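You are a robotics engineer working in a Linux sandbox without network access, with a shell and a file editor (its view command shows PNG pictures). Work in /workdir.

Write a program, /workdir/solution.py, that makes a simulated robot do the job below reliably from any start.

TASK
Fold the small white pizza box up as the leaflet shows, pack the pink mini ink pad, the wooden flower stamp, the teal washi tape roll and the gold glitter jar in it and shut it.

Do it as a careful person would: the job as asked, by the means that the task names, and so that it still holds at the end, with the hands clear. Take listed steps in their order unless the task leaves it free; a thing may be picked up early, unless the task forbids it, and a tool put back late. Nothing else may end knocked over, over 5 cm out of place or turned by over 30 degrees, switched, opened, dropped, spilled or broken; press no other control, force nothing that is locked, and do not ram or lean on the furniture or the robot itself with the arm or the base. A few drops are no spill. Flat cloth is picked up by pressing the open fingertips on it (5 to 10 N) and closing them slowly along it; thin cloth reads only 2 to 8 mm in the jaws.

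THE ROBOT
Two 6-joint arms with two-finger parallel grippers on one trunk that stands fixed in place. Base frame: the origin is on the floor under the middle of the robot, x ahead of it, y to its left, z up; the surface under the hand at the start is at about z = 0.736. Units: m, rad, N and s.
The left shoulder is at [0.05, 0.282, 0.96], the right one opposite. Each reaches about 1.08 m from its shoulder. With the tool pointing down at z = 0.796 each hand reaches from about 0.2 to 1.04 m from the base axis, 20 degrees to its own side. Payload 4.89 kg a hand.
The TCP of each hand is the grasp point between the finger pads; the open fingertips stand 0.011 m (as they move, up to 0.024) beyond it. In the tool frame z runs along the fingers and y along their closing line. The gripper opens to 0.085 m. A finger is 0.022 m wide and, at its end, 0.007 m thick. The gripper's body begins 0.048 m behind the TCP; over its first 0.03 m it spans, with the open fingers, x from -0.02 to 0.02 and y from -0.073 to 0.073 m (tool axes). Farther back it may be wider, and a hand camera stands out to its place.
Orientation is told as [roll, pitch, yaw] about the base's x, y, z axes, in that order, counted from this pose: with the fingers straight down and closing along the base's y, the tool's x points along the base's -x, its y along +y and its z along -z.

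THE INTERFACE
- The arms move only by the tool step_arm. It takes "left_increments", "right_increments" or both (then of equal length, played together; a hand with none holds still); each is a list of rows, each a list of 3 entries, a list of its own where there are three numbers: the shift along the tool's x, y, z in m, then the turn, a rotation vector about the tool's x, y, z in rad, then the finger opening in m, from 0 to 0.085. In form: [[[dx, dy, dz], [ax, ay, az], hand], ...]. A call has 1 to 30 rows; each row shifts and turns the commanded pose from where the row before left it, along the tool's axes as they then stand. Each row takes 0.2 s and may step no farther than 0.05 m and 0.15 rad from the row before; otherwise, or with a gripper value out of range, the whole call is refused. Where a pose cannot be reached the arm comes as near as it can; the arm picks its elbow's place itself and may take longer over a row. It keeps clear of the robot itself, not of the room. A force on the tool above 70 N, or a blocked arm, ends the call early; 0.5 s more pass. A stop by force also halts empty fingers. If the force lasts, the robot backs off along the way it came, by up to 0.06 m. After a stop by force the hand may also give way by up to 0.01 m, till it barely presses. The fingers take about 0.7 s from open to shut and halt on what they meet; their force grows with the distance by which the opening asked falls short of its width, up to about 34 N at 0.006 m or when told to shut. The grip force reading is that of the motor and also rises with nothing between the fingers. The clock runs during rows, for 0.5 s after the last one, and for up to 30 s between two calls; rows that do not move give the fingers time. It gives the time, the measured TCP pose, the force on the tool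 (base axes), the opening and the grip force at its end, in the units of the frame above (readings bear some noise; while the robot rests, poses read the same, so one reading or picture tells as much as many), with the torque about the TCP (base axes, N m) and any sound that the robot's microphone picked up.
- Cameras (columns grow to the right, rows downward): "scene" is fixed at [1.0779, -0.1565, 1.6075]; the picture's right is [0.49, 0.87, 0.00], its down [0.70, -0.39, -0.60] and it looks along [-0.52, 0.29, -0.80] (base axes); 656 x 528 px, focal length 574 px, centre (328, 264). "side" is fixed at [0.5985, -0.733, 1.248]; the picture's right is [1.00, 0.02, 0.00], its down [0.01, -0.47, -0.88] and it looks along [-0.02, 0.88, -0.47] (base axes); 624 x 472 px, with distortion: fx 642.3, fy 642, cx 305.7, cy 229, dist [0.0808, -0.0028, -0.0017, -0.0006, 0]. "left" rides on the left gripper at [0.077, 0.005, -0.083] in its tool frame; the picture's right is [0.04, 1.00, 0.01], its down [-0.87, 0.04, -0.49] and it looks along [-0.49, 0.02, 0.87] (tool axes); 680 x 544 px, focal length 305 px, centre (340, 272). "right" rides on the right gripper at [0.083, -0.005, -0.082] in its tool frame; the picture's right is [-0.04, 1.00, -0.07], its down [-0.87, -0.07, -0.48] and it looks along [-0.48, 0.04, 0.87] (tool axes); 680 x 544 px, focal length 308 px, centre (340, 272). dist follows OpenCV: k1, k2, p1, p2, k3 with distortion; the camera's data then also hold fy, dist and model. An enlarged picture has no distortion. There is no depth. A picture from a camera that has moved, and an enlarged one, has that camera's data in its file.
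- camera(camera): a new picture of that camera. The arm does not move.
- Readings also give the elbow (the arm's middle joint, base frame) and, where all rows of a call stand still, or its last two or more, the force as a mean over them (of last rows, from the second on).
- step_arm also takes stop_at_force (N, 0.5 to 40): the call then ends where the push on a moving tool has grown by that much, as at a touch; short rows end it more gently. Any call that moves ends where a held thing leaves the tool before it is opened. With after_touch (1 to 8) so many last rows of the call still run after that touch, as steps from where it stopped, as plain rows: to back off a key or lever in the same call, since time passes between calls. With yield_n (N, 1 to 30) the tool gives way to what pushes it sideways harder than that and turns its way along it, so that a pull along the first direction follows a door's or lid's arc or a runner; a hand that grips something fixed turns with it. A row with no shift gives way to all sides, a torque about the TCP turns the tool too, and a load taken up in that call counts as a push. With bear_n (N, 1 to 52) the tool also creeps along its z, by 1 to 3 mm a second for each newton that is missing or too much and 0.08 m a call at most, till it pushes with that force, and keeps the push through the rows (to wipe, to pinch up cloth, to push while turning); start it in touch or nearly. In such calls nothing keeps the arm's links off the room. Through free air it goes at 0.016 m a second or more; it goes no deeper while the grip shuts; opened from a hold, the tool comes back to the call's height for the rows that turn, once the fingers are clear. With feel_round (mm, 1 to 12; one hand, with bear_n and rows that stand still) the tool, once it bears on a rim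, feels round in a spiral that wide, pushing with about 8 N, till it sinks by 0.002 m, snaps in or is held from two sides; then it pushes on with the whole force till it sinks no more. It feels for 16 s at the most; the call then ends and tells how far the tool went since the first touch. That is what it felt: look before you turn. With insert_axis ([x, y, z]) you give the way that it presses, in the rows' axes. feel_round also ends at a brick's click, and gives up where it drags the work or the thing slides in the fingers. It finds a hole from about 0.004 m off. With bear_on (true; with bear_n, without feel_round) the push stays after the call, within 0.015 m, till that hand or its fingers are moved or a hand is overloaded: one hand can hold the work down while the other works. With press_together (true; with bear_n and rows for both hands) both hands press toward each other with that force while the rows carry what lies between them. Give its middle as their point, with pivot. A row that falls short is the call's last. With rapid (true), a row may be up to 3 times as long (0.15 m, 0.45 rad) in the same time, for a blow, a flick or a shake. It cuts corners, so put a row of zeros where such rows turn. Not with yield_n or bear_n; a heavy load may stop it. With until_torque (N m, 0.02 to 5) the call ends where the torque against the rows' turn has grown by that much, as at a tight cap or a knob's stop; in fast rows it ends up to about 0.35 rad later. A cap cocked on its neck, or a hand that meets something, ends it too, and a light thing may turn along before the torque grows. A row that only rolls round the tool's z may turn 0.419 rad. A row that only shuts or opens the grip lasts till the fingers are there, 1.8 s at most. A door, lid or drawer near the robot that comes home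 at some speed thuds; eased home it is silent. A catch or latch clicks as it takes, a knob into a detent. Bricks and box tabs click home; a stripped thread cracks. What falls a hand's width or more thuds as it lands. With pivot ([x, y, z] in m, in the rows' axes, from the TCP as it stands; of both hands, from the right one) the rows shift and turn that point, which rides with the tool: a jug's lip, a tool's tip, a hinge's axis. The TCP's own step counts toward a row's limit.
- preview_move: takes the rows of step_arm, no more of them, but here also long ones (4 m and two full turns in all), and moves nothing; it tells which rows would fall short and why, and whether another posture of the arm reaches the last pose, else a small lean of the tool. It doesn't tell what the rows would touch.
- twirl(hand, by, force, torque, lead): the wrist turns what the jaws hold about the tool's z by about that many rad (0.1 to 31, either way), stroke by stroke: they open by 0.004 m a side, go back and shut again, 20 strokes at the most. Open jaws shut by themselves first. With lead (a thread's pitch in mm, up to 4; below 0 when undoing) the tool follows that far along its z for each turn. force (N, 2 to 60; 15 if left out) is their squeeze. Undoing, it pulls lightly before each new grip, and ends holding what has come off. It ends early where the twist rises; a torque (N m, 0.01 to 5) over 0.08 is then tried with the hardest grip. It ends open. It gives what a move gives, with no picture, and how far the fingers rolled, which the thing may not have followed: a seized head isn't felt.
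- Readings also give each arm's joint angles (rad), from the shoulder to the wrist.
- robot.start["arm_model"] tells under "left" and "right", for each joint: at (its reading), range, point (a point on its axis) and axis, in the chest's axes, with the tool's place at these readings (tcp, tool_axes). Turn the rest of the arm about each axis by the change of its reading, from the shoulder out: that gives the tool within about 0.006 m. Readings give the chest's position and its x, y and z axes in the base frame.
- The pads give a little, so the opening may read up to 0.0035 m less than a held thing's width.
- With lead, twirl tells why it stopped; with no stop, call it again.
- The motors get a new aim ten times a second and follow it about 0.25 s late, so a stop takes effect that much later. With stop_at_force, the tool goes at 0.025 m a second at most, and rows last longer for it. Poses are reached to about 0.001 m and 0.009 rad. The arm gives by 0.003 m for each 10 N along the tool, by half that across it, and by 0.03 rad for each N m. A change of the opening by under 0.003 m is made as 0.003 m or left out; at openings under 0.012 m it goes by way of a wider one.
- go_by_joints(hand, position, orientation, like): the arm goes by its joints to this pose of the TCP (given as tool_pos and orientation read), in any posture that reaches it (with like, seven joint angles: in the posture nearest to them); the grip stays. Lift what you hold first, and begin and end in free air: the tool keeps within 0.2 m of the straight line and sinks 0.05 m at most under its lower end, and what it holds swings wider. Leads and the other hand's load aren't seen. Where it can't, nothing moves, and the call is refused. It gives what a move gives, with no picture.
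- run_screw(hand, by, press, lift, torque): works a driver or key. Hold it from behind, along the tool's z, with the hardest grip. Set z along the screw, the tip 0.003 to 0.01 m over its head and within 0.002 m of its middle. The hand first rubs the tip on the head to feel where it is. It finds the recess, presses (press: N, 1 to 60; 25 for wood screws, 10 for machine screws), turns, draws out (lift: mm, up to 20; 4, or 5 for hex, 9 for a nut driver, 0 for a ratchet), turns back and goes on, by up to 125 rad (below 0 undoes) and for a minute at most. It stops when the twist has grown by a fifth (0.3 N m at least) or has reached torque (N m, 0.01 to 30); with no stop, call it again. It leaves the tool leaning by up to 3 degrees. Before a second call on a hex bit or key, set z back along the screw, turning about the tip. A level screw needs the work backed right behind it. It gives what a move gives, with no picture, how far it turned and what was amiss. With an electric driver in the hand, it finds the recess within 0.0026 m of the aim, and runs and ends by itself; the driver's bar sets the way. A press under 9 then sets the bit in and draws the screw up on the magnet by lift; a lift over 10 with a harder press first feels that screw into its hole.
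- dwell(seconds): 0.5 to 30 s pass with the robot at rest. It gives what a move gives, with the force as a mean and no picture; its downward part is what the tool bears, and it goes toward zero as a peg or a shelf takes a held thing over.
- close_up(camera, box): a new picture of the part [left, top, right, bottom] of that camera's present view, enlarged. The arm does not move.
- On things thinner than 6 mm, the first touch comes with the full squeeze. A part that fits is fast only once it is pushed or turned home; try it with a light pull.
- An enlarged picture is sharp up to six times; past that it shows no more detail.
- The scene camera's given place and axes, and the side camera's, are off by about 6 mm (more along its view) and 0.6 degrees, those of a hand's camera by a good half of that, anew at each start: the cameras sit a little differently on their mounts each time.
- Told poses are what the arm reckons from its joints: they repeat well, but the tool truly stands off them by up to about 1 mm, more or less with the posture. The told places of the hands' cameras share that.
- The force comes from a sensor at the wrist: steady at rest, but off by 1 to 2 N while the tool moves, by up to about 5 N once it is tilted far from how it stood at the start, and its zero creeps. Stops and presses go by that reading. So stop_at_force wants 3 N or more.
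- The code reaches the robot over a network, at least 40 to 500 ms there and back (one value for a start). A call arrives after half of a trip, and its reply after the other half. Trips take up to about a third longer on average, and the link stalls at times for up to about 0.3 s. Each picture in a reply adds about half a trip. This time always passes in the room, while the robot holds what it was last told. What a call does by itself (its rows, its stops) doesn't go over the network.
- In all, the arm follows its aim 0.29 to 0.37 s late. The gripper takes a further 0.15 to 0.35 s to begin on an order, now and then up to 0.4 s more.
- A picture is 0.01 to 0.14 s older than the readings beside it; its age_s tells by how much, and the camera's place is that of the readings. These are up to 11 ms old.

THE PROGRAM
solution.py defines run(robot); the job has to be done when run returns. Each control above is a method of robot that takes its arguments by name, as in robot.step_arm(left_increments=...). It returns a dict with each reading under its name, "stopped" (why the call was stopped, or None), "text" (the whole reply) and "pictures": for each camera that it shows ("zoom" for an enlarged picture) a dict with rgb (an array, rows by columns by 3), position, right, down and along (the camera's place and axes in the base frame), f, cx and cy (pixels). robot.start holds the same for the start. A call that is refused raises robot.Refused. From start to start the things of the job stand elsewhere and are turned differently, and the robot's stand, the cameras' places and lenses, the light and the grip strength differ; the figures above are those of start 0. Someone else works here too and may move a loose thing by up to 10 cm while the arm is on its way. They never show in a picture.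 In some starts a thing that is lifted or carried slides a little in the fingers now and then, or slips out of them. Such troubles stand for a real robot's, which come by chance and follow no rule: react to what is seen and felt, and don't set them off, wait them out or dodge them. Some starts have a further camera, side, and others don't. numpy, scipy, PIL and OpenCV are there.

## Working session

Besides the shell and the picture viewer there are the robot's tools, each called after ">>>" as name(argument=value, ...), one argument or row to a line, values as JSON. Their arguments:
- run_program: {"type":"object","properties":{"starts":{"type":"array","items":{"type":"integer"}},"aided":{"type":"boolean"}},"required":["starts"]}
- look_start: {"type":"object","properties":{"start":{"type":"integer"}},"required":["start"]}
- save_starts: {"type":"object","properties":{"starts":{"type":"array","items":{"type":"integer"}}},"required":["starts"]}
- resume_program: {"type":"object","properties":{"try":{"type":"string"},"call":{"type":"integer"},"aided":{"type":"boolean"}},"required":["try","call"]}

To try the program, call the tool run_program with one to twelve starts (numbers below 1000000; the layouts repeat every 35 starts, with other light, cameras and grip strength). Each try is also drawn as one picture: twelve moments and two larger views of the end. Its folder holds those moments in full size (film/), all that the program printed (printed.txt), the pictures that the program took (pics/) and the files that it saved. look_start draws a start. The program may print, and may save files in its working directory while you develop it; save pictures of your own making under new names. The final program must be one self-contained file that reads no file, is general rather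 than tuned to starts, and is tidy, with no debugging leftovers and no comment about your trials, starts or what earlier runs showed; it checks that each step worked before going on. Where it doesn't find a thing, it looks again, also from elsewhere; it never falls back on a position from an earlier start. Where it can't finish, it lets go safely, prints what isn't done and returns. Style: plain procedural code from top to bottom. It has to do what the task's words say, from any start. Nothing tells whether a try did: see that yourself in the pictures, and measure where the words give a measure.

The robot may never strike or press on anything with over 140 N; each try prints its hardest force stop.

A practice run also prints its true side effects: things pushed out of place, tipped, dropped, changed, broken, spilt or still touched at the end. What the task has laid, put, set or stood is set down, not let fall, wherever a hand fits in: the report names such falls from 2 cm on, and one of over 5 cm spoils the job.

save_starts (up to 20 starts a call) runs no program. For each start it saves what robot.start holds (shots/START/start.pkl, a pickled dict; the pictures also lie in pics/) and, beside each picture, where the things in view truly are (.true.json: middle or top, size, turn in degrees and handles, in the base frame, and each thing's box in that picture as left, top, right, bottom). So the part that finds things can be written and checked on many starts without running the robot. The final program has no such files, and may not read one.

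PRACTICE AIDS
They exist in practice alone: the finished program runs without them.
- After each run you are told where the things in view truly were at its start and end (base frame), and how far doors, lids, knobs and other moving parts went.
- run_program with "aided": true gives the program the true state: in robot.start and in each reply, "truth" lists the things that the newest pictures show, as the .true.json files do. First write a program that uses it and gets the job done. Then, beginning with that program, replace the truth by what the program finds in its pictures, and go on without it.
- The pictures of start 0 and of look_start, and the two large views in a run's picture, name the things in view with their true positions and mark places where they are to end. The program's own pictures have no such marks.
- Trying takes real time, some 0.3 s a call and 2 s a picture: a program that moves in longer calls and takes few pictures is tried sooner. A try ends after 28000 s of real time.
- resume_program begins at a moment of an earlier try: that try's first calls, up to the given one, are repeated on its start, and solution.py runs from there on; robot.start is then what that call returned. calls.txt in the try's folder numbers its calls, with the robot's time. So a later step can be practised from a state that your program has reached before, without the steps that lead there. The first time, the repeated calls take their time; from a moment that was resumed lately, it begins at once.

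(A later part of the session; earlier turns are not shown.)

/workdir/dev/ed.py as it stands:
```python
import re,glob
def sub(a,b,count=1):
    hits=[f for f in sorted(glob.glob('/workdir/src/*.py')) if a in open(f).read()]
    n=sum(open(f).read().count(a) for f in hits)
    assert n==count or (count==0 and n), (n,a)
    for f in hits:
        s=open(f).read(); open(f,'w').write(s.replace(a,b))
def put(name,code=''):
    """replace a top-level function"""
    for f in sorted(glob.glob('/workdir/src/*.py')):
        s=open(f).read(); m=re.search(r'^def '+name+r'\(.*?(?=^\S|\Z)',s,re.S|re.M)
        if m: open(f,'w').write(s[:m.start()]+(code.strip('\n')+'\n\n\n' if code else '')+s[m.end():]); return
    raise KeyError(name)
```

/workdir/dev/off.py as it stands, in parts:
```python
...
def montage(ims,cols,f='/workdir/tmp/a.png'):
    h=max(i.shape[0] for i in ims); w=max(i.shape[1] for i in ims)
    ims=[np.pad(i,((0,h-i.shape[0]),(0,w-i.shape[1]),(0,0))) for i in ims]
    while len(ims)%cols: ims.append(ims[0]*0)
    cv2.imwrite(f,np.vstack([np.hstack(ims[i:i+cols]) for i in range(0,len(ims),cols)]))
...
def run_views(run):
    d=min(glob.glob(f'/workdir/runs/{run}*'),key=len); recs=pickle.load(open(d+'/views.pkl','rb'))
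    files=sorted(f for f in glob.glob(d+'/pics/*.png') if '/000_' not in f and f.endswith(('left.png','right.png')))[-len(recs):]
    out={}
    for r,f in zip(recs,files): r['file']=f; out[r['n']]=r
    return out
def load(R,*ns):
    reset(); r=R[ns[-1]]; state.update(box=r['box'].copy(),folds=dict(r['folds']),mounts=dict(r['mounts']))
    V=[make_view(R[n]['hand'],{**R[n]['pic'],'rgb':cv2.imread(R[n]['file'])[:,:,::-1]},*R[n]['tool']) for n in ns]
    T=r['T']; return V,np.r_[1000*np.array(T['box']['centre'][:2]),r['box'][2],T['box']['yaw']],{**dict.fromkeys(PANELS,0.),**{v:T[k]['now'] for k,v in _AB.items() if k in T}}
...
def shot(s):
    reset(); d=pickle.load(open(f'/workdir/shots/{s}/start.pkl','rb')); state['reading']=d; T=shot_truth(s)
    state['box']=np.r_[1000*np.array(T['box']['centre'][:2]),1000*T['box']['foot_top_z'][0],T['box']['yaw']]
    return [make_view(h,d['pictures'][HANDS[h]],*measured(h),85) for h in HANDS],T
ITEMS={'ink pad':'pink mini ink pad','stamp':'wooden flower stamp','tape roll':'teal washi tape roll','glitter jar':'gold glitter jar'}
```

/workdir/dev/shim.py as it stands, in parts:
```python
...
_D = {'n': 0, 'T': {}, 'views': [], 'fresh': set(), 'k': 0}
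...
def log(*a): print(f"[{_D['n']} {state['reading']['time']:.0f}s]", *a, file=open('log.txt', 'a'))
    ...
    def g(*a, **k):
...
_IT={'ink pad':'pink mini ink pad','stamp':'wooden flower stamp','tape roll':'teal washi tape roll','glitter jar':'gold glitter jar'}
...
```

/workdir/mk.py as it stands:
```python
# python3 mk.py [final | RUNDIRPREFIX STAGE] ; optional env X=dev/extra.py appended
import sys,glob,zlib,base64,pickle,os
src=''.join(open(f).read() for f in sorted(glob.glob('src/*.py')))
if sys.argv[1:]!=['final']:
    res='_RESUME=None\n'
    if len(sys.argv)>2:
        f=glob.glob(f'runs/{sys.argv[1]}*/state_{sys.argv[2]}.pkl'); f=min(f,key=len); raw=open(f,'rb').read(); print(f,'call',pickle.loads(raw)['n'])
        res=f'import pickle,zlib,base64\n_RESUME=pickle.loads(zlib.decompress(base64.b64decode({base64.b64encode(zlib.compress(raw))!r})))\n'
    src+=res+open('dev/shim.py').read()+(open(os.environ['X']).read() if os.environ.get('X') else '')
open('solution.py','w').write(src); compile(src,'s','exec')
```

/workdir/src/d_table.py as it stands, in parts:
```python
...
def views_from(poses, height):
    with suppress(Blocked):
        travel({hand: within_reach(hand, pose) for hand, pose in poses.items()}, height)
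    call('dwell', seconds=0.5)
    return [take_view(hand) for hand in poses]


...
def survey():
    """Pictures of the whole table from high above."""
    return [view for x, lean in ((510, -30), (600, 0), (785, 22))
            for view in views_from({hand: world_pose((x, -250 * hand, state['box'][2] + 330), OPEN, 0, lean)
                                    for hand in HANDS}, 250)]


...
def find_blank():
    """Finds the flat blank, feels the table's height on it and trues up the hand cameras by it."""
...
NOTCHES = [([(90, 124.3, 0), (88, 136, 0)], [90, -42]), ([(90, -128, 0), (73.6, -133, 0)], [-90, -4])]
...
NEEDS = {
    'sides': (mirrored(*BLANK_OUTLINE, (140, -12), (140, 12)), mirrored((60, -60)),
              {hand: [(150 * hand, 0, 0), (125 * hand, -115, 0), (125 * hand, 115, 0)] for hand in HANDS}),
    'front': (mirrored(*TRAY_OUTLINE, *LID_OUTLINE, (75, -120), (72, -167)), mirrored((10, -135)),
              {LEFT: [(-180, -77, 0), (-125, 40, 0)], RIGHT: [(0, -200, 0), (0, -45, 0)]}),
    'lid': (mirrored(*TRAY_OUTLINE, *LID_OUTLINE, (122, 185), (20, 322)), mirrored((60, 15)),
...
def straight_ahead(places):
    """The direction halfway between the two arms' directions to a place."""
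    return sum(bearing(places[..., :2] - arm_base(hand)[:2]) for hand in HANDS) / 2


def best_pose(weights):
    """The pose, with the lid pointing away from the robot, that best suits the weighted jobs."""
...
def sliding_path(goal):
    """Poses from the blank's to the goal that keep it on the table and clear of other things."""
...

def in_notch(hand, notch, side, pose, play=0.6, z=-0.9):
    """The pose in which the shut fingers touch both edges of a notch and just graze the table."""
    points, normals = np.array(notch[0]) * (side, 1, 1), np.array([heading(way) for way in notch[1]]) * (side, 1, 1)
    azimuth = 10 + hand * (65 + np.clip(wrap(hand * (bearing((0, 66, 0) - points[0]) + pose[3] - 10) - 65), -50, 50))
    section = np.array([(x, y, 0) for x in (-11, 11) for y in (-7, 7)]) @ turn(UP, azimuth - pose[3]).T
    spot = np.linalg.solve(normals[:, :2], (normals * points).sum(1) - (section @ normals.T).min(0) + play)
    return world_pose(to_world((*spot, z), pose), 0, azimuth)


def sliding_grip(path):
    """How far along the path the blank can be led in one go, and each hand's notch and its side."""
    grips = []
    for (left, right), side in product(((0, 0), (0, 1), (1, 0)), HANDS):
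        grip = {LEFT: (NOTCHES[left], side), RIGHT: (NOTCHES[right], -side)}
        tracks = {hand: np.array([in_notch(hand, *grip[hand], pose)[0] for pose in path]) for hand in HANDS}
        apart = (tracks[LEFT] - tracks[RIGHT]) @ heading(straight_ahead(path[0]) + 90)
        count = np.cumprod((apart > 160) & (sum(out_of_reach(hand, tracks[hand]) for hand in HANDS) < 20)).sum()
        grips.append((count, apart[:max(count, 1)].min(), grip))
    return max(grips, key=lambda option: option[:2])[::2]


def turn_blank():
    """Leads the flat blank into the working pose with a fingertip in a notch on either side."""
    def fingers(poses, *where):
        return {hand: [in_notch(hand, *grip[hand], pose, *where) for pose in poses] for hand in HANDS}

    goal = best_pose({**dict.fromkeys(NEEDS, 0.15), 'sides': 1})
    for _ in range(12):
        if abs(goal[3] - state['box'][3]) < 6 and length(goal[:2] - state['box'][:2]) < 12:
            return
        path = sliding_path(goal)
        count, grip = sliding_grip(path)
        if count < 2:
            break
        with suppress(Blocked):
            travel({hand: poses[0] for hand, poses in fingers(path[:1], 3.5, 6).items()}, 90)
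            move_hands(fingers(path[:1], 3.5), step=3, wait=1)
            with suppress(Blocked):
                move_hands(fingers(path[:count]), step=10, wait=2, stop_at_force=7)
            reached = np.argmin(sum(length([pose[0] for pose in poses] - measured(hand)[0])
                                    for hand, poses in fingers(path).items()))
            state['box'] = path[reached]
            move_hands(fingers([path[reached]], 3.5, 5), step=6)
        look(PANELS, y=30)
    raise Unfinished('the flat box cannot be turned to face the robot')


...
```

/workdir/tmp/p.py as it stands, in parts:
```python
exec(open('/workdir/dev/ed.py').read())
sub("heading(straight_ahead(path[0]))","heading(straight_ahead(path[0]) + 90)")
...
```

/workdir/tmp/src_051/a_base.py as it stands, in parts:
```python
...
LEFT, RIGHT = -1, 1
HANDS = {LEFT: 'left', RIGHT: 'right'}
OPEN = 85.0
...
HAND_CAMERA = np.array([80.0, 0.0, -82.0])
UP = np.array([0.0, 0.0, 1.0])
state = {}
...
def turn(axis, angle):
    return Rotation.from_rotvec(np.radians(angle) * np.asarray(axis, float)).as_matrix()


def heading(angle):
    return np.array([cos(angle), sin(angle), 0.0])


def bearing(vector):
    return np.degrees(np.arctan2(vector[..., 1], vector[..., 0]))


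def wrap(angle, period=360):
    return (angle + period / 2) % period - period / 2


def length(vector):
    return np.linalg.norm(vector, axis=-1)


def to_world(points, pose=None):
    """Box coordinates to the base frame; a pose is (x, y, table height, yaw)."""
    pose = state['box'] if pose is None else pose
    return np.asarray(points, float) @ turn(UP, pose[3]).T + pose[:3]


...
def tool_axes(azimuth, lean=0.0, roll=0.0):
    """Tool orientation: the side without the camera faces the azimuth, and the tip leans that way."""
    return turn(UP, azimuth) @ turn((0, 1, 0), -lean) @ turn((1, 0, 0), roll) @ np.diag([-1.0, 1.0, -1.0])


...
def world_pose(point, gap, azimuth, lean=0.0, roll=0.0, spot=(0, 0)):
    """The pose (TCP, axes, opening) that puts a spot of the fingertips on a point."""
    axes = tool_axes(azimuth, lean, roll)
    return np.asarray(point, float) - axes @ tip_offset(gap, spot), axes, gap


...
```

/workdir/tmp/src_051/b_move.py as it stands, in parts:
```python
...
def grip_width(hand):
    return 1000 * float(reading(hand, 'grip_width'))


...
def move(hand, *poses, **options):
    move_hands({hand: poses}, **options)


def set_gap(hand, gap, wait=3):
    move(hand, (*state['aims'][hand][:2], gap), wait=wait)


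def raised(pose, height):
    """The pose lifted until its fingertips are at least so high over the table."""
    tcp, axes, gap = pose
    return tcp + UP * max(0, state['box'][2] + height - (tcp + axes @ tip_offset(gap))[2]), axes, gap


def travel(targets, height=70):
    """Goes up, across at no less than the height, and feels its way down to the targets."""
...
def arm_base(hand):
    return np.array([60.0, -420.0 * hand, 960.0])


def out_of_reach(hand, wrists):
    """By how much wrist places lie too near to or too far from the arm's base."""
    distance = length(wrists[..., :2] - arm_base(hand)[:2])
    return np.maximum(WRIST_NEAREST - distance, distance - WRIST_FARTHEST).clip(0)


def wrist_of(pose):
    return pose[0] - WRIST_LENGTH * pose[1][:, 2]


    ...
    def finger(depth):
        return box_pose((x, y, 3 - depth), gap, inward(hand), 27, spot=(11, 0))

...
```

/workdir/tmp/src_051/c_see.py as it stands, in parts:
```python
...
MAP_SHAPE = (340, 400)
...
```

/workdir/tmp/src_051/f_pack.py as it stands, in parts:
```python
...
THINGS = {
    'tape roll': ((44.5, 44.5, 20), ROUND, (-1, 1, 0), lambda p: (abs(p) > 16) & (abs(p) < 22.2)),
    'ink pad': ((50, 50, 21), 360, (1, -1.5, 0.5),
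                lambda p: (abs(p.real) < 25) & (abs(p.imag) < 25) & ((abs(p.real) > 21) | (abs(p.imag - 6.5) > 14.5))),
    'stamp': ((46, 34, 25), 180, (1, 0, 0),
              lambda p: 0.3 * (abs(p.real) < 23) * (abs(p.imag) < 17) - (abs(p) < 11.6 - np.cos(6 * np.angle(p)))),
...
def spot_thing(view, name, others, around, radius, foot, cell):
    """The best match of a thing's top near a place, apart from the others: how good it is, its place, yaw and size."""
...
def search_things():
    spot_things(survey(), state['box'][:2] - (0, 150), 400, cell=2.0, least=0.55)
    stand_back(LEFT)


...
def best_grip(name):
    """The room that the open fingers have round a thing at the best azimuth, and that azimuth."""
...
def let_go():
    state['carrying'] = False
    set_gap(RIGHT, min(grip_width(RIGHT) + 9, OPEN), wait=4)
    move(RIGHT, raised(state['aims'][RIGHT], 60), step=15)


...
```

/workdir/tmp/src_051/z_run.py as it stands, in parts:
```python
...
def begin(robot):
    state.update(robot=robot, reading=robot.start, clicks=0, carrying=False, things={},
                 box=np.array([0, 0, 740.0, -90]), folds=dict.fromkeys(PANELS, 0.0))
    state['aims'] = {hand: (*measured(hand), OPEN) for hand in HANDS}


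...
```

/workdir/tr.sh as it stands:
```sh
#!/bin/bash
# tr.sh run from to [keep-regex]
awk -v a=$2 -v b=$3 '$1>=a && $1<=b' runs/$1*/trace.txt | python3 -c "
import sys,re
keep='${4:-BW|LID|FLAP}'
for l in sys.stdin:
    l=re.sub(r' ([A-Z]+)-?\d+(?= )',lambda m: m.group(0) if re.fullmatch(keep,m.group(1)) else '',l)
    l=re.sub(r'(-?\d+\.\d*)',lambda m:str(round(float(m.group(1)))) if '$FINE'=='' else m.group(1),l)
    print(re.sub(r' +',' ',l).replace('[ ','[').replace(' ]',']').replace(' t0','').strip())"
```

>>> resume_program(
  try="052_start80",
  call=24,
  aided=true,
)

```text
start 80: the program ran to its end; ended at 308 s after 130 calls; force stops 0; side effects: none; picture: runs/053_start80/film.png
truly, at the start (base frame, m): small white pizza box middle [0.47, 0.283, 0.737], turned 10.0 degrees; pink mini ink pad middle [0.453, 0.006, 0.753], turned 72.0 degrees; small white pizza box inside top [0.47, 0.285, 0.738], turned 10.0 degrees; wooden flower stamp middle [0.542, -0.046, 0.755], turned 6.0 degrees; teal washi tape roll middle [0.429, -0.09, 0.753], turned -126.0 degrees; gold glitter jar middle [0.501, -0.105, 0.757], turned -25.0 degrees; small white pizza box right back ear middle [0.548, 0.398, 0.737], turned to 0.0 degrees (shut 90.0, open 0.0); small white pizza box back wall middle [0.453, 0.383, 0.737], turned to -0.0 degrees (shut 90.0, open 0.0); small white pizza box right lid wing middle [0.522, 0.495, 0.737], turned to 0.0 degrees (shut 90.0, open 0.0); small white pizza box lid middle [0.437, 0.477, 0.737], turned to 0.0 degrees (shut 90.0, open 0.0); small white pizza box right side middle [0.565, 0.299, 0.737], turned to 0.0 degrees (shut 90.0, open 0.0); small white pizza box left back ear middle [0.359, 0.366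, 0.737], turned to 0.0 degrees (shut 90.0, open 0.0); small goods board middle [0.501, -0.053, 0.739], turned -16.0 degrees; small white pizza box left lid wing middle [0.351, 0.465, 0.737], turned to 0.0 degrees (shut 90.0, open 0.0); small white pizza box lid flap middle [0.421, 0.568, 0.737], turned to 0.0 degrees (shut 90.0, open 0.0); small white pizza box left side middle [0.375, 0.267, 0.737], turned to 0.0 degrees (shut 90.0, open 0.0)
truly, at the end (base frame, m): small white pizza box middle [0.47, 0.283, 0.737], turned 10.0 degrees; pink mini ink pad middle [0.453, 0.006, 0.753], turned 72.0 degrees; small white pizza box inside top [0.47, 0.285, 0.738], turned 10.0 degrees; wooden flower stamp middle [0.542, -0.046, 0.755], turned 6.0 degrees; teal washi tape roll middle [0.429, -0.09, 0.753], turned -126.0 degrees; gold glitter jar middle [0.501, -0.105, 0.757], turned -25.0 degrees; small white pizza box left side middle [0.375, 0.267, 0.737], turned to 0.0 degrees (shut 90.0, open 0.0); small white pizza box left front ear middle [0.393, 0.166, 0.737], turned to -0.0 degrees (shut 90.0, open 0.0); small white pizza box left back ear middle [0.359, 0.366, 0.737], turned to 0.0 degrees (shut 90.0, open 0.0); small white pizza box front wall middle [0.487, 0.183, 0.737], turned to 0.0 degrees (shut 90.0, open 0.0); small white pizza box back wall middle [0.453, 0.383, 0.737], turned to -0.0 degrees (shut 90.0, open 0.0); small white pizza box wall top middle [0.491, 0.161, 0.737], turned to -0.0 degrees (shut 90.0, open 0.0); small white pizza box inner wall middle [0.495, 0.138, 0.737], turned to -0.0 degrees (shut 90.0, open 0.0); small white pizza box right side middle [0.565, 0.299, 0.737], turned to 0.0 degrees (shut 90.0, open 0.0); small white pizza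 box left lid wing middle [0.351, 0.465, 0.737], turned to 0.0 degrees (shut 90.0, open 0.0); small white pizza box right front ear middle [0.582, 0.198, 0.737], turned to 0.0 degrees (shut 90.0, open 0.0)
truly, parts that move: small white pizza box right back ear turns from 90 (shut) to 0 (open) degrees: 0 at the start, 0 to 0 on the way, 0 at the end; small white pizza box back wall turns from 90 (shut) to 0 (open) degrees: -0 at the start, -0 to -0 on the way, -0 at the end; small white pizza box right lid wing turns from 90 (shut) to 0 (open) degrees: 0 at the start, 0 to 0 on the way, 0 at the end; small white pizza box lid turns from 90 (shut) to 0 (open) degrees: 0 at the start, 0 to 0 on the way, -0 at the end; small white pizza box right side turns from 90 (shut) to 0 (open) degrees: 0 at the start, 0 to 0 on the way, 0 at the end; small white pizza box left back ear turns from 90 (shut) to 0 (open) degrees: 0 at the start, 0 to 0 on the way, 0 at the end; small white pizza box left lid wing turns from 90 (shut) to 0 (open) degrees: 0 at the start, 0 to 0 on the way, 0 at the end; small white pizza box lid flap turns from 90 (shut) to 0 (open) degrees: 0 at the start, 0 to 0 on the way, 0 at the end
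```

```bash
cd /workdir && cut -c1-130 runs/053*/log.txt | sed 's/  */ /g'
```

```text
[34 72s] 70 (660, 560) z-1 at 0.3 F[-0.2 -0.3 4.5] 4 3 4 4
[39 82s] 70 (660, 560) z-2.5 at 0.3 F[-1. -1.7 7.1] 4 3 5 9
[49 101s] 70 (520, 640) z-1 at 0.7 F[0.9 0.4 2.5] 4 3 5 4
[54 110s] 70 (520, 640) z-2.5 at 0.4 F[ 0.4 -2.8 5.4] 4 3 8 7
[64 131s] 70 (335, 250) z-1 at 0.6 F[0.6 0.2 3.3] 4 2 4 5
[69 141s] 70 (335, 250) z-2.5 at 0.6 F[-0.2 -1.6 6.9] 4 3 6 7
[79 161s] 40 (660, 560) z-1 at 1.4 F[ 0. -0.3 5.2] 5 4 7 8
[84 171s] 40 (660, 560) z-2.5 at 0.8 F[-1.6 -2.7 8.1] 5 3 10 11
[94 190s] 40 (520, 640) z-1 at 1.2 F[ 0.2 -0.3 2.9] 7 3 8 4
[99 200s] 40 (520, 640) z-2.5 at 1.2 F[-0.2 -4.2 8.3] 4 3 11 10
[108 218s] >> ["stopped in row 4 (left hand): the force on the tool changed by as much as was asked; the commanded pose
[108 218s] 40 (335, 250) STOP -1 stopped in row 4 (left hand): the force on the tool changed by as much as was as
[118 239s] 85 (660, 560) z-1 at 0.5 F[0.1 0. 2.7] 3 3 4 5
[123 248s] 85 (660, 560) z-2.5 at 0.3 F[ 2. -2.6 5.3] 4 3 7 8
[133 268s] 85 (520, 640) z-1 at 0.3 F[0.5 0.2 2.2] 3 2 5 5
[138 277s] 85 (520, 640) z-2.5 at 0.4 F[ 0.7 -3.4 5.9] 3 3 7 8
[148 298s] 85 (335, 250) z-1 at 0.6 F[ 0.1 -0.1 0.4] 0 1 1 1
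[153 307s] 85 (335, 250) z-2.5 at 0.5 F[ 0.4 -0.2 3. ] 3 3 6 5
```

```bash
cd /workdir; grep "held thing" runs/052_start48/log.txt | tail -1; ./tr.sh 052_start48 455 462 X; python3 - <<'E'
exec(open('/workdir/dev/off.py').read())
R=run_views('052_start48'); print({k:v for k,v in R[471]['T'][ITEMS['stamp']].items() if k!='box'})
V,p,f=load(R,464,465,471)
for foot in (0,8): print(spot_thing(V[2],'stamp',[],np.array([670,11.]),30,foot,1))
montage([v['rgb'][:,:,::-1].astype(np.uint8) for v in V],2)
E
```

```text
[458 1350s] >> ['stopped in row 14 (right hand): the held thing left the tool; the commanded pose is now the measured on
455 r[288 98 12] F[0 -1 0] g47 true [0 0 2] y-86
456 r[288 98 12] F[1 -1 0] g35 true [0 0 2] y-86
457 r[288 97 51] F[1 0 -2] g35 true [0 0 2] y-86
458 r[86 -12 51] F[1 -1 -1] g0 true [0 0 2] y-86
459 r[86 -12 51] F[1 -1 -1] g10 true [0 0 2] y-86
460 r[86 -12 60] F[1 -1 -1] g10 true [0 0 2] y-86
461 l[-89 0 185] F[-1 -1 0] g85 r[84 0 174] F[-2 -2 -3] g85 true [0 0 2] y-86
462 l[-91 0 185] F[-1 -1 0] g85 r[90 0 185] F[-2 -3 -3] g85 true [0 0 2] y-86
{'name': 'wooden flower stamp', 'centre': [0.67, 0.011, 0.744], 'size': [0.047, 0.035, 0.025], 'yaw': -92.0, 'tilt': 180, 'foot_top_z': [0.731, 0.757]}
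{'match': 0.0005660461029037833, 'place': array([700., -19.]), 'yaw': np.int64(55), 'size': array([51.52, 38.08, 28.  ])}
{'match': 2.8567740173457423e-07, 'place': array([700., -19.]), 'yaw': np.int64(55), 'size': array([51.52, 38.08, 28.  ])}
```

View /workdir/tmp/a.png

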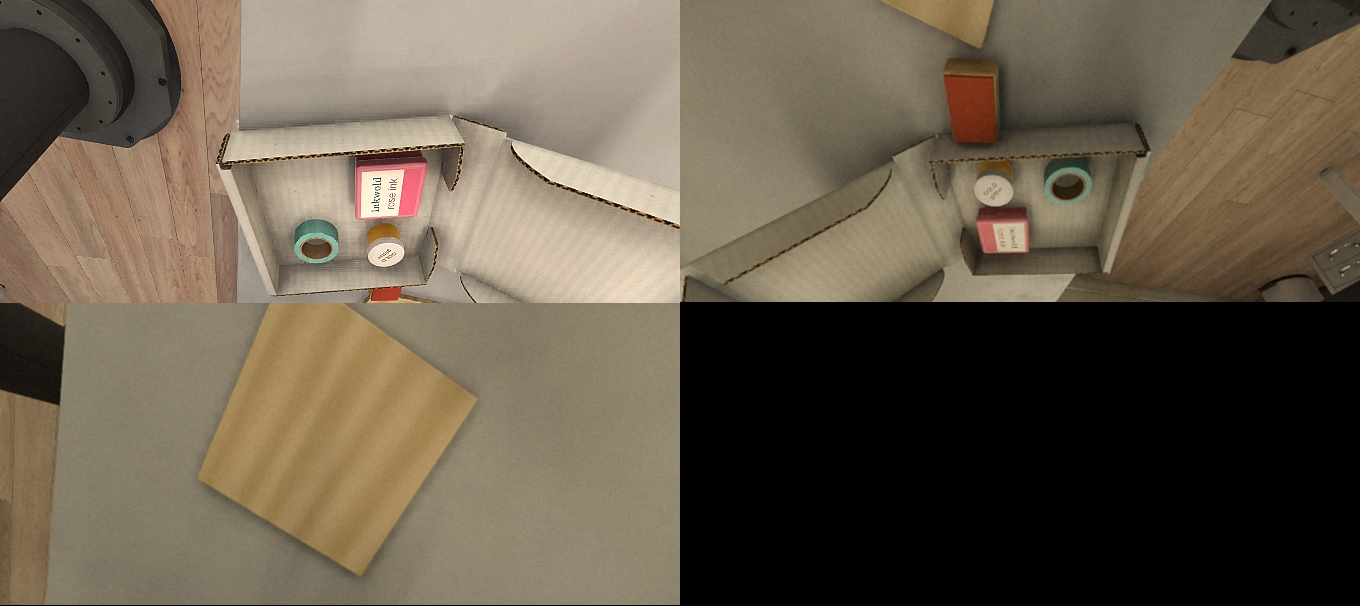

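```bash
cd /workdir && python3 - <<'E'
exec(open('dev/ed.py').read())
put('in_notch','''
def in_notch(hand, notch, side, jaw, pose, play=0.6, z=-0.5):
    """The pose in which one open finger stands in a notch; unlike shut fingers it gives when it grazes the table."""
    points, normals = np.array(notch[0]) * (side, 1, 1), np.array([heading(way) for way in notch[1]]) * (side, 1, 1)
    azimuth = 10 + hand * (65 + np.clip(wrap(hand * (bearing((0, 66, 0) - points[0]) + pose[3] - 10) - 65), -50, 50))
    section = np.array([(x, y, 0) for x in (-11, 11) for y in (-3.5, 3.5)]) @ turn(UP, azimuth - pose[3]).T
    spot = np.linalg.solve(normals[:, :2], (normals * points).sum(1) - (section @ normals.T).min(0) + play)
    return world_pose(to_world((*spot, z), pose), OPEN, azimuth, roll=-5 * jaw, spot=(0, jaw * (OPEN / 2 + 3.5)))
''')
put('sliding_grip','''
def sliding_grip(path):
    """How far along the path the blank can be led in one go, and each hand's notch, its side and the finger."""
    grips = []
    for (left, right), side, *jaws in product(((0, 0), (0, 1), (1, 0)), HANDS, HANDS, HANDS):
        grip = {LEFT: (NOTCHES[left], side, jaws[0]), RIGHT: (NOTCHES[right], -side, jaws[1])}
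        tracks = {hand: np.array([wrist_of(in_notch(hand, *grip[hand], pose)) for pose in path]) for hand in HANDS}
        apart = (tracks[LEFT] - tracks[RIGHT]) @ heading(straight_ahead(path[0]) + 90)
        count = np.cumprod((apart > 200) & (sum(out_of_reach(hand, tracks[hand]) for hand in HANDS) < 10)).sum()
        grips.append((count, apart[:max(count, 1)].min(), grip))
    return max(grips, key=lambda option: option[:2])[::2]
''')
sub("count, grip = sliding_grip(path)","count, grip = sliding_grip(path[:13])")
sub("step=10, wait=2, stop_at_force=7)\n            reached","step=10, wait=2, stop_at_force=20)\n            reached")
sub("fingers(path[:1], 3.5), step=3, wait=1)","fingers(path[:1], 3.5), step=1.5, wait=1)")
E
cat > tmp/q5.py <<'E'
exec(open('/workdir/dev/off.py').read())
print(wrist_of(world_pose((0,0,0),85,0,roll=-5,spot=(0,46))), world_pose((0,0,0),85,0,roll=-5,spot=(0,46))[0])
for d in sorted(glob.glob('runs/05[12]*/state_2.pkl'))+glob.glob('runs/050_start50/state_2.pkl')+glob.glob('runs/046_start22/state_2.pkl'):
    state.update(pickle.load(open(d,'rb'))['state']); state['room']=state['room'].astype(float)
    goal=best_pose({**dict.fromkeys(NEEDS,.15),'sides':1}); out=[]
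    for _ in range(6):
        if abs(goal[3]-state['box'][3])<6 and length(goal[:2]-state['box'][:2])<12: break
        path=sliding_path(goal); c,g=sliding_grip(path[:13])
        tc=min(length(in_notch(-1,*g[-1],p)[0]-in_notch(1,*g[1],p)[0]) for p in path[:max(c,1)])
        out.append(f"{c}:{NOTCHES.index(g[-1][0])}{NOTCHES.index(g[1][0])}/{tc:.0f}")
        if c<2: out.append('FAIL'); break
        state['box']=path[c-1]
    print(d[14:16],*out,end=' | ')
E
python3 tmp/q5.py
```

```text
[  0.   -23.77 256.05] [  0.   -44.87  14.97]
36 9:01/315 | 38 5:10/324 | 40 13:01/344 12:01/315 | 43 7:00/229 | 48 13:10/325 5:00/229 | 53 4:10/321 | 62 2:01/315 1:01/315 FAIL | 66 13:01/302 4:01/317 4:10/321 | 48 13:10/325 5:00/229 | 62 2:01/315 1:01/315 FAIL | 72 11:01/321 | 74 6:01/321 | 76 8:10/321 | 77 10:01/315 | 79 13:01/326 6:00/224 | 80 13:01/351 8:01/324 4:00/230 | 50 13:01/324 13:01/325 4:00/229 | 22 13:01/322 13:01/351 7:01/321 | 
```

```bash
cd /workdir && python3 - <<'E'
exec(open('dev/ed.py').read())
put('sliding_grip','''
def sliding_grip(path):
    """How far along the path the blank can be led in one go, and each hand's notch, its side and the finger."""
    grips, strains = [], []
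    for (left, right), side, *jaws in product(((0, 0), (0, 1), (1, 0)), HANDS, HANDS, HANDS):
        grip = {LEFT: (NOTCHES[left], side, jaws[0]), RIGHT: (NOTCHES[right], -side, jaws[1])}
        tracks = {hand: np.array([wrist_of(in_notch(hand, *grip[hand], pose)) for pose in path]) for hand in HANDS}
        apart = (tracks[LEFT] - tracks[RIGHT]) @ heading(straight_ahead(path[0]) + 90)
        stretch = sum(out_of_reach(hand, tracks[hand]) for hand in HANDS)
        grips.append(grip)
        strains.append(np.maximum.accumulate(np.maximum(200 - apart, 2 * stretch) - apart / 100))
    for allowed in (10, 30, 45):
        count = (np.min(strains, 0) < allowed).sum()
        if count > 2:
            break
    return count, grips[np.argmin(strains, 0)[count - 1]]
''')
E
python3 tmp/q5.py | tail -1 | grep -o "62 [^|]*"; cat > tmp/q6.py <<'E'
exec(open('/workdir/dev/off.py').read())
rng=np.random.default_rng(0)
for s in range(35):
    V,T=shot(s); state['room']=np.full(MAP_SHAPE,99.); b=state['box']; state['edge']=(np.array([1.,0]),b[0]-270)
    goal=best_pose({**dict.fromkeys(NEEDS,.15),'sides':1}); out=[]
    for _ in range(8):
        if abs(goal[3]-state['box'][3])<6 and length(goal[:2]-state['box'][:2])<12: break
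        path=sliding_path(goal); c,g=sliding_grip(path[:13]); out.append(c)
        if c<2: out.append('FAIL'); break
        state['box']=path[c-1]+rng.normal(size=4)*(3,3,0,1.5)
    print(f'{s}:',*out,end=' | ')
E
python3 tmp/q6.py
```

```text
62 3:01/311 13:01/302 4:01/321 
62 3:01/311 13:01/302 4:01/321 
0: 7 | 1: 9 | 2: 12 | 3: 5 | 4: 7 | 5: 13 12 | 6: 8 | 7: 11 | 8: 7 | 9: 13 6 | 10: 13 9 | 11: 10 | 12: 9 | 13: 13 3 | 14: 12 | 15: 13 13 4 | 16: 8 4 | 17: 7 | 18: 4 | 19: 13 6 | 20: 13 5 | 21: 13 9 | 22: 13 13 8 | 23: 6 | 24: 8 | 25: 13 9 | 26: 13 6 | 27: 3 13 4 | 28: 5 | 29: 13 10 | 30: 6 | 31: 13 6 | 32: 12 | 33: 10 | 34: 13 11 | 
```

```bash
cd /workdir
cat > dev/x3.py <<'E'
def _above(name):
    place=1000*np.array(_D['T'][_IT[name]]['centre'][:2])
    axes = tool_axes(max(bearing(place - arm_base(RIGHT)[:2]) - 100, -80), -12)
    views_from({RIGHT: (np.r_[place, state['box'][2] + 270] - axes @ HAND_CAMERA, axes, OPEN)}, 120)
    t=_D['T'][_IT[name]]; log('PIC',name,t['tilt'],t['foot_top_z'],t['centre'])
    return 1000*np.array(t['centre'][:2]),1000*np.array(t['foot_top_z'])
def run(robot):
    begin(robot); find_blank(); turn_blank()
    search_things()
    for name in THINGS:
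        th=state['things'][name]; az=best_grip(name)[1]; w=th['size'][1]
        if length(th['place']-arm_base(RIGHT)[:2])>700: continue
        for l0,l1 in ((-45,40),(-8,40)):
            try:
                place,(z0,z1)=_above(name) if l0==-8 else (th['place'],(state['box'][2]+8,0))
                h=12 if l0==-45 else max(4,z1-z0-25)
                grip=(*world_pose((*place,z0+h),w,az,l0)[:2],w+14)
                travel({RIGHT:grip},70); set_gap(RIGHT,0,wait=5); log('w',grip_width(RIGHT))
                az=70; P=lambda z:(*world_pose((*th['place'],state['box'][2]+8+z),w,az,l1)[:2],0)
                move(RIGHT,raised(state['aims'][RIGHT],70),P(70),step=15,wait=3)
                with suppress(Blocked): move(RIGHT,P(36),step=10,stop_at_force=4); move(RIGHT,P(10),step=1.5,stop_at_force=4)
                let_go()
            except Blocked as e: log('blocked',str(e)[:50]); let_go()
        _above(name)
    survey()
E
X=dev/x3.py python3 mk.py
```

```text
(no output)
```

>>> run_program(
  starts=[80,77,76,62],
  aided=true,
)

```text
start 80: the program ran to its end; ended at 459 s after 181 calls; force stops 0; side effects: none; picture: runs/054_start80/film.png
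truly, at the start (base frame, m): small white pizza box middle [0.47, 0.283, 0.737], turned 10.0 degrees; pink mini ink pad middle [0.453, 0.006, 0.753], turned 72.0 degrees; small white pizza box inside top [0.47, 0.285, 0.738], turned 10.0 degrees; wooden flower stamp middle [0.542, -0.046, 0.755], turned 6.0 degrees; teal washi tape roll middle [0.429, -0.09, 0.753], turned -126.0 degrees; gold glitter jar middle [0.501, -0.105, 0.757], turned -25.0 degrees; small white pizza box right back ear middle [0.548, 0.398, 0.737], turned to 0.0 degrees (shut 90.0, open 0.0); small white pizza box back wall middle [0.453, 0.383, 0.737], turned to -0.0 degrees (shut 90.0, open 0.0); small white pizza box right lid wing middle [0.522, 0.495, 0.737], turned to 0.0 degrees (shut 90.0, open 0.0); small white pizza box lid middle [0.437, 0.477, 0.737], turned to 0.0 degrees (shut 90.0, open 0.0); small white pizza box right side middle [0.565, 0.299, 0.737], turned to 0.0 degrees (shut 90.0, open 0.0); small white pizza box left back ear middle [0.359, 0.366, 0.737], turned to 0.0 degrees (shut 90.0, open 0.0); small goods board middle [0.501, -0.053, 0.739], turned -16.0 degrees; small white pizza box left lid wing middle [0.351, 0.465, 0.737], turned to 0.0 degrees (shut 90.0, open 0.0); small white pizza box lid flap middle [0.421, 0.568, 0.737], turned to 0.0 degrees (shut 90.0, open 0.0); small white pizza box left side middle [0.375, 0.267, 0.737], turned to 0.0 degrees (shut 90.0, open 0.0)
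truly, at the end (base frame, m): small white pizza box middle [0.471, 0.206, 0.737], turned -82.0 degrees; pink mini ink pad middle [0.418, -0.038, 0.753], turned -111.0 degrees; small white pizza box inside top [0.472, 0.207, 0.738], turned -82.0 degrees; wooden flower stamp middle [0.515, -0.078, 0.755], turned -107.0 degrees; teal washi tape roll middle [0.416, -0.131, 0.753], turned 48.0 degrees; gold glitter jar middle [0.487, -0.143, 0.757], turned -50.0 degrees; pizza box leaflet middle [0.883, 0.326, 0.868], turned -80.0 degrees; small white pizza box lid flap middle [0.757, 0.246, 0.737], turned to 0.0 degrees (shut 90.0, open 0.0); flowered tea towel middle [0.726, -0.392, 0.757], its own corners [[0.683, -0.247, 0.736], [0.775, -0.36, 0.738], [0.684, -0.481, 0.737], [0.745, -0.387, 0.799]], 22% lying open; small white pizza box lid middle [0.666, 0.233, 0.737], turned to 0.0 degrees (shut 90.0, open 0.0); small white pizza box left lid wing middle [0.657, 0.32, 0.737], turned to 0.0 degrees (shut 90.0, open 0.0); small white pizza box right lid wing middle [0.681, 0.148, 0.737], turned to 0.0 degrees (shut 90.0, open 0.0); small white pizza box back wall middle [0.571, 0.22, 0.737], turned to 0.0 degrees (shut 90.0, open 0.0); small white pizza box left back ear middle [0.557, 0.315, 0.737], turned to -0.0 degrees (shut 90.0, open 0.0); small white pizza box right back ear middle [0.583, 0.125, 0.737], turned to 0.0 degrees (shut 90.0, open 0.0)
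truly, parts that move: small white pizza box right back ear turns from 90 (shut) to 0 (open) degrees: 0 at the start, 0 to 0 on the way, 0 at the end; small white pizza box back wall turns from 90 (shut) to 0 (open) degrees: -0 at the start, -0 to -0 on the way, 0 at the end; small white pizza box right lid wing turns from 90 (shut) to 0 (open) degrees: 0 at the start, 0 to 0 on the way, 0 at the end; small white pizza box lid turns from 90 (shut) to 0 (open) degrees: 0 at the start, 0 to 0 on the way, 0 at the end; small white pizza box right side turns from 90 (shut) to 0 (open) degrees: 0 at the start, 0 to 0 on the way, 0 at the end; small white pizza box left back ear turns from 90 (shut) to 0 (open) degrees: 0 at the start, 0 to 0.1 on the way, -0 at the end; small white pizza box left lid wing turns from 90 (shut) to 0 (open) degrees: 0 at the start, 0 to 0 on the way, 0 at the end; small white pizza box lid flap turns from 90 (shut) to 0 (open) degrees: 0 at the start, 0 to 0 on the way, 0 at the end

start 77: the program ran to its end; ended at 355 s after 147 calls; force stops 0; side effects: wooden flower stamp was let fall 4 cm into its place; picture: runs/054_start77/film.png
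truly, at the start (base frame, m): small white pizza box middle [0.496, 0.044, 0.737], turned -46.0 degrees; pink mini ink pad middle [0.439, -0.303, 0.754], turned 27.0 degrees; small white pizza box inside top [0.498, 0.045, 0.738], turned -46.0 degrees; wooden flower stamp middle [0.398, -0.241, 0.757], turned 7.0 degrees; teal washi tape roll middle [0.51, -0.26, 0.754], turned -23.0 degrees; gold glitter jar middle [0.482, -0.173, 0.757], turned -153.0 degrees; flowered tea towel middle [0.567, -0.608, 0.757], its own corners [[0.585, -0.459, 0.736], [0.624, -0.598, 0.738], [0.493, -0.673, 0.737], [0.586, -0.61, 0.799]], 22% lying open; small white pizza box back wall middle [0.569, 0.114, 0.737], turned to -0.0 degrees (shut 90.0, open 0.0); small white pizza box right back ear middle [0.635, 0.045, 0.737], turned to 0.0 degrees (shut 90.0, open 0.0); small white pizza box right side middle [0.563, -0.026, 0.737], turned to 0.0 degrees (shut 90.0, open 0.0); small white pizza box left back ear middle [0.502, 0.182, 0.737], turned to 0.0 degrees (shut 90.0, open 0.0); small white pizza box left side middle [0.43, 0.113, 0.737], turned to 0.0 degrees (shut 90.0, open 0.0); small white pizza box lid middle [0.638, 0.181, 0.737], turned to 0.0 degrees (shut 90.0, open 0.0); small white pizza box right lid wing middle [0.7, 0.12, 0.737], turned to 0.0 degrees (shut 90.0, open 0.0); small white pizza box left lid wing middle [0.58, 0.245, 0.737], turned to 0.0 degrees (shut 90.0, open 0.0); small white pizza box front wall middle [0.424, -0.027, 0.737], turned to -0.0 degrees (shut 90.0, open 0.0)
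truly, at the end (base frame, m): small white pizza box middle [0.498, 0.045, 0.737], turned -89.0 degrees; pink mini ink pad middle [0.428, -0.304, 0.754], turned -20.0 degrees; small white pizza box inside top [0.499, 0.045, 0.738], turned -89.0 degrees; wooden flower stamp middle [0.414, -0.216, 0.768], turned -101.0 degrees; teal washi tape roll middle [0.491, -0.257, 0.754], turned -36.0 degrees; gold glitter jar middle [0.444, -0.189, 0.757], turned 84.0 degrees; small white pizza box left lid wing middle [0.696, 0.135, 0.737], turned to 0.0 degrees (shut 90.0, open 0.0); pizza box leaflet middle [0.951, -0.033, 0.868], turned -107.0 degrees; small white pizza box lid flap middle [0.786, 0.05, 0.737], turned to 0.0 degrees (shut 90.0, open 0.0); small white pizza box left back ear middle [0.597, 0.143, 0.737], turned to 0.1 degrees (shut 90.0, open 0.0); small white pizza box lid middle [0.695, 0.048, 0.737], turned to 0.0 degrees (shut 90.0, open 0.0); small white pizza box right lid wing middle [0.699, -0.038, 0.737], turned to 0.0 degrees (shut 90.0, open 0.0); small white pizza box right back ear middle [0.6, -0.049, 0.737], turned to 0.0 degrees (shut 90.0, open 0.0); small white pizza box back wall middle [0.599, 0.047, 0.737], turned to 0.0 degrees (shut 90.0, open 0.0)
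truly, parts that move: small white pizza box back wall turns from 90 (shut) to 0 (open) degrees: -0 at the start, -0 to -0 on the way, 0 at the end; small white pizza box right back ear turns from 90 (shut) to 0 (open) degrees: 0 at the start, 0 to 0 on the way, 0 at the end; small white pizza box right side turns from 90 (shut) to 0 (open) degrees: 0 at the start, 0 to 0 on the way, 0 at the end; small white pizza box left back ear turns from 90 (shut) to 0 (open) degrees: 0 at the start, 0 to 0.1 on the way, 0.1 at the end; small white pizza box left side turns from 90 (shut) to 0 (open) degrees: 0 at the start, 0 to 0 on the way, 0 at the end; small white pizza box lid turns from 90 (shut) to 0 (open) degrees: 0 at the start, 0 to 0 on the way, 0 at the end; small white pizza box right lid wing turns from 90 (shut) to 0 (open) degrees: 0 at the start, 0 to 0 on the way, 0 at the end; small white pizza box left lid wing turns from 90 (shut) to 0 (open) degrees: 0 at the start, 0 to 0 on the way, 0 at the end

start 76: the program ran to its end; ended at 386 s after 152 calls; force stops 0; side effects: none; picture: runs/054_start76/film.png
truly, at the start (base frame, m): small white pizza box middle [0.672, 0.204, 0.735], turned -92.0 degrees; pink mini ink pad middle [0.621, -0.18, 0.751], turned 18.0 degrees; small white pizza box inside top [0.674, 0.204, 0.736], turned -92.0 degrees; wooden flower stamp middle [0.532, -0.118, 0.754], turned 97.0 degrees; teal washi tape roll middle [0.543, -0.188, 0.752], turned -67.0 degrees; gold glitter jar middle [0.584, -0.133, 0.755], turned 112.0 degrees; small goods board middle [0.56, -0.164, 0.737], turned 104.0 degrees; small white pizza box left side middle [0.675, 0.3, 0.735], turned to 0.0 degrees (shut 90.0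, open 0.0); flowered tea towel middle [0.632, -0.501, 0.755], its own corners [[0.649, -0.351, 0.734], [0.689, -0.491, 0.736], [0.558, -0.566, 0.735], [0.651, -0.503, 0.797]], 22% lying open; small white pizza box left front ear middle [0.573, 0.304, 0.735], turned to 0.0 degrees (shut 90.0, open 0.0); small white pizza box front wall middle [0.571, 0.208, 0.735], turned to -0.0 degrees (shut 90.0, open 0.0); small white pizza box wall top middle [0.548, 0.208, 0.735], turned to 0.0 degrees (shut 90.0, open 0.0); small white pizza box left back ear middle [0.776, 0.296, 0.735], turned to 0.0 degrees (shut 90.0, open 0.0); small white pizza box back wall middle [0.773, 0.201, 0.735], turned to -0.0 degrees (shut 90.0, open 0.0); small white pizza box inner wall middle [0.525, 0.209, 0.735], turned to 0.0 degrees (shut 90.0, open 0.0); small white pizza box right side middle [0.669, 0.108, 0.735], turned to 0.0 degrees (shut 90.0, open 0.0)
truly, at the end (base frame, m): small white pizza box middle [0.595, 0.196, 0.735], turned -83.0 degrees; pink mini ink pad middle [0.618, -0.187, 0.751], turned -21.0 degrees; small white pizza box inside top [0.597, 0.196, 0.736], turned -83.0 degrees; wooden flower stamp middle [0.524, -0.133, 0.754], turned -110.0 degrees; teal washi tape roll middle [0.539, -0.198, 0.752], turned -5.0 degrees; gold glitter jar middle [0.573, -0.149, 0.755], turned 85.0 degrees; small white pizza box lid middle [0.791, 0.22, 0.735], turned to 0.0 degrees (shut 90.0, open 0.0); small white pizza box left lid wing middle [0.783, 0.306, 0.735], turned to 0.0 degrees (shut 90.0, open 0.0); small white pizza box back wall middle [0.695, 0.208, 0.735], turned to 0.0 degrees (shut 90.0, open 0.0); small white pizza box lid flap middle [0.882, 0.231, 0.735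], turned to 0.0 degrees (shut 90.0, open 0.0); small white pizza box left back ear middle [0.683, 0.303, 0.735], turned to 0.0 degrees (shut 90.0, open 0.0); small white pizza box right lid wing middle [0.804, 0.134, 0.735], turned to 0.0 degrees (shut 90.0, open 0.0); small white pizza box right back ear middle [0.706, 0.113, 0.735], turned to 0.0 degrees (shut 90.0, open 0.0); small white pizza box left side middle [0.583, 0.291, 0.735], turned to 0.0 degrees (shut 90.0, open 0.0); small white pizza box right side middle [0.607, 0.1, 0.735], turned to 0.0 degrees (shut 90.0, open 0.0); small goods board middle [0.56, -0.164, 0.737], turned 104.0 degrees
truly, parts that move: small white pizza box left side turns from 90 (shut) to 0 (open) degrees: 0 at the start, 0 to 0 on the way, 0 at the end; small white pizza box left front ear turns from 90 (shut) to 0 (open) degrees: 0 at the start, 0 to 0 on the way, 0 at the end; small white pizza box front wall turns from 90 (shut) to 0 (open) degrees: -0 at the start, -0 to -0 on the way, -0 at the end; small white pizza box wall top turns from 90 (shut) to 0 (open) degrees: 0 at the start, 0 to 0 on the way, 0 at the end; small white pizza box left back ear turns from 90 (shut) to 0 (open) degrees: 0 at the start, 0 to 0 on the way, 0 at the end; small white pizza box back wall turns from 90 (shut) to 0 (open) degrees: -0 at the start, -0 to -0 on the way, 0 at the end; small white pizza box inner wall turns from 90 (shut) to 0 (open) degrees: 0 at the start, 0 to 0 on the way, 0 at the end; small white pizza box right side turns from 90 (shut) to 0 (open) degrees: 0 at the start, 0 to 0 on the way, 0 at the end

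start 62: the program ran to its end; ended at 370 s after 152 calls; force stops 0; side effects: none; picture: runs/054_start62/film.png
truly, at the start (base frame, m): small white pizza box middle [0.823, 0.204, 0.748], turned -5.0 degrees; pink mini ink pad middle [0.746, -0.119, 0.765], turned 162.0 degrees; small white pizza box inside top [0.823, 0.205, 0.75], turned -5.0 degrees; wooden flower stamp middle [0.651, -0.193, 0.767], turned 176.0 degrees; teal washi tape roll middle [0.648, -0.067, 0.765], turned 26.0 degrees; gold glitter jar middle [0.629, -0.123, 0.769], turned 140.0 degrees; small white pizza box left back ear middle [0.737, 0.312, 0.748], turned to 0.0 degrees (shut 90.0, open 0.0); small white pizza box left side middle [0.727, 0.212, 0.748], turned to 0.0 degrees (shut 90.0, open 0.0); small white pizza box left lid wing middle [0.755, 0.41, 0.748], turned to 0.0 degrees (shut 90.0, open 0.0); small goods board middle [0.671, -0.127, 0.751], turned -136.0 degrees; small white pizza box left front ear middle [0.718, 0.11, 0.748], turned to -0.0 degrees (shut 90.0, open 0.0); small white pizza box back wall middle [0.832, 0.304, 0.748], turned to -0.0 degrees (shut 90.0, open 0.0); small white pizza box lid middle [0.841, 0.4, 0.748], turned to 0.0 degrees (shut 90.0, open 0.0); flowered tea towel middle [0.777, -0.473, 0.768], its own corners [[0.788, -0.324, 0.748], [0.833, -0.461, 0.749], [0.706, -0.542, 0.748], [0.796, -0.475, 0.81]], 22% lying open
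truly, at the end (base frame, m): small white pizza box middle [0.617, 0.139, 0.748], turned -77.0 degrees; pink mini ink pad middle [0.746, -0.119, 0.765], turned 162.0 degrees; small white pizza box inside top [0.619, 0.14, 0.75], turned -77.0 degrees; wooden flower stamp middle [0.645, -0.209, 0.767], turned 70.0 degrees; teal washi tape roll middle [0.645, -0.079, 0.765], turned -95.0 degrees; gold glitter jar middle [0.622, -0.138, 0.769], turned 152.0 degrees; small white pizza box left lid wing middle [0.792, 0.269, 0.748], turned to 0.0 degrees (shut 90.0, open 0.0); small white pizza box lid middle [0.809, 0.184, 0.748], turned to 0.0 degrees (shut 90.0, open 0.0); small white pizza box left back ear middle [0.693, 0.255, 0.748], turned to 0.0 degrees (shut 90.0, open 0.0); small white pizza box back wall middle [0.716, 0.162, 0.748], turned to 0.0 degrees (shut 90.0, open 0.0); small white pizza box lid flap middle [0.898, 0.204, 0.748], turned to 0.0 degrees (shut 90.0, open 0.0); small white pizza box right lid wing middle [0.831, 0.1, 0.748], turned to 0.0 degrees (shut 90.0, open 0.0); small goods board middle [0.671, -0.127, 0.751], turned -136.0 degrees; small white pizza box left side middle [0.595, 0.233, 0.748], turned to 0.0 degrees (shut 90.0, open 0.0); small white pizza box right back ear middle [0.736, 0.069, 0.748], turned to 0.0 degrees (shut 90.0, open 0.0); flowered tea towel middle [0.777, -0.473, 0.768], its own corners [[0.788, -0.324, 0.748], [0.833, -0.461, 0.749], [0.706, -0.542, 0.748], [0.796, -0.475, 0.81]], 22% lying open
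truly, parts that move: small white pizza box left back ear turns from 90 (shut) to 0 (open) degrees: 0 at the start, 0 to 0 on the way, 0 at the end; small white pizza box left side turns from 90 (shut) to 0 (open) degrees: 0 at the start, 0 to 0 on the way, 0 at the end; small white pizza box left lid wing turns from 90 (shut) to 0 (open) degrees: 0 at the start, 0 to 0 on the way, 0 at the end; small white pizza box left front ear turns from 90 (shut) to 0 (open) degrees: -0 at the start, -0 to -0 on the way, 0 at the end; small white pizza box back wall turns from 90 (shut) to 0 (open) degrees: -0 at the start, -0 to -0 on the way, 0 at the end; small white pizza box lid turns from 90 (shut) to 0 (open) degrees: 0 at the start, 0 to 0 on the way, 0 at the end; small white pizza box front wall turns from 90 (shut) to 0 (open) degrees: -0 at the start, -0 to -0 on the way, -0 at the end; small white pizza box wall top turns from 90 (shut) to 0 (open) degrees: 0 at the start, 0 to 0 on the way, -0 at the end
```

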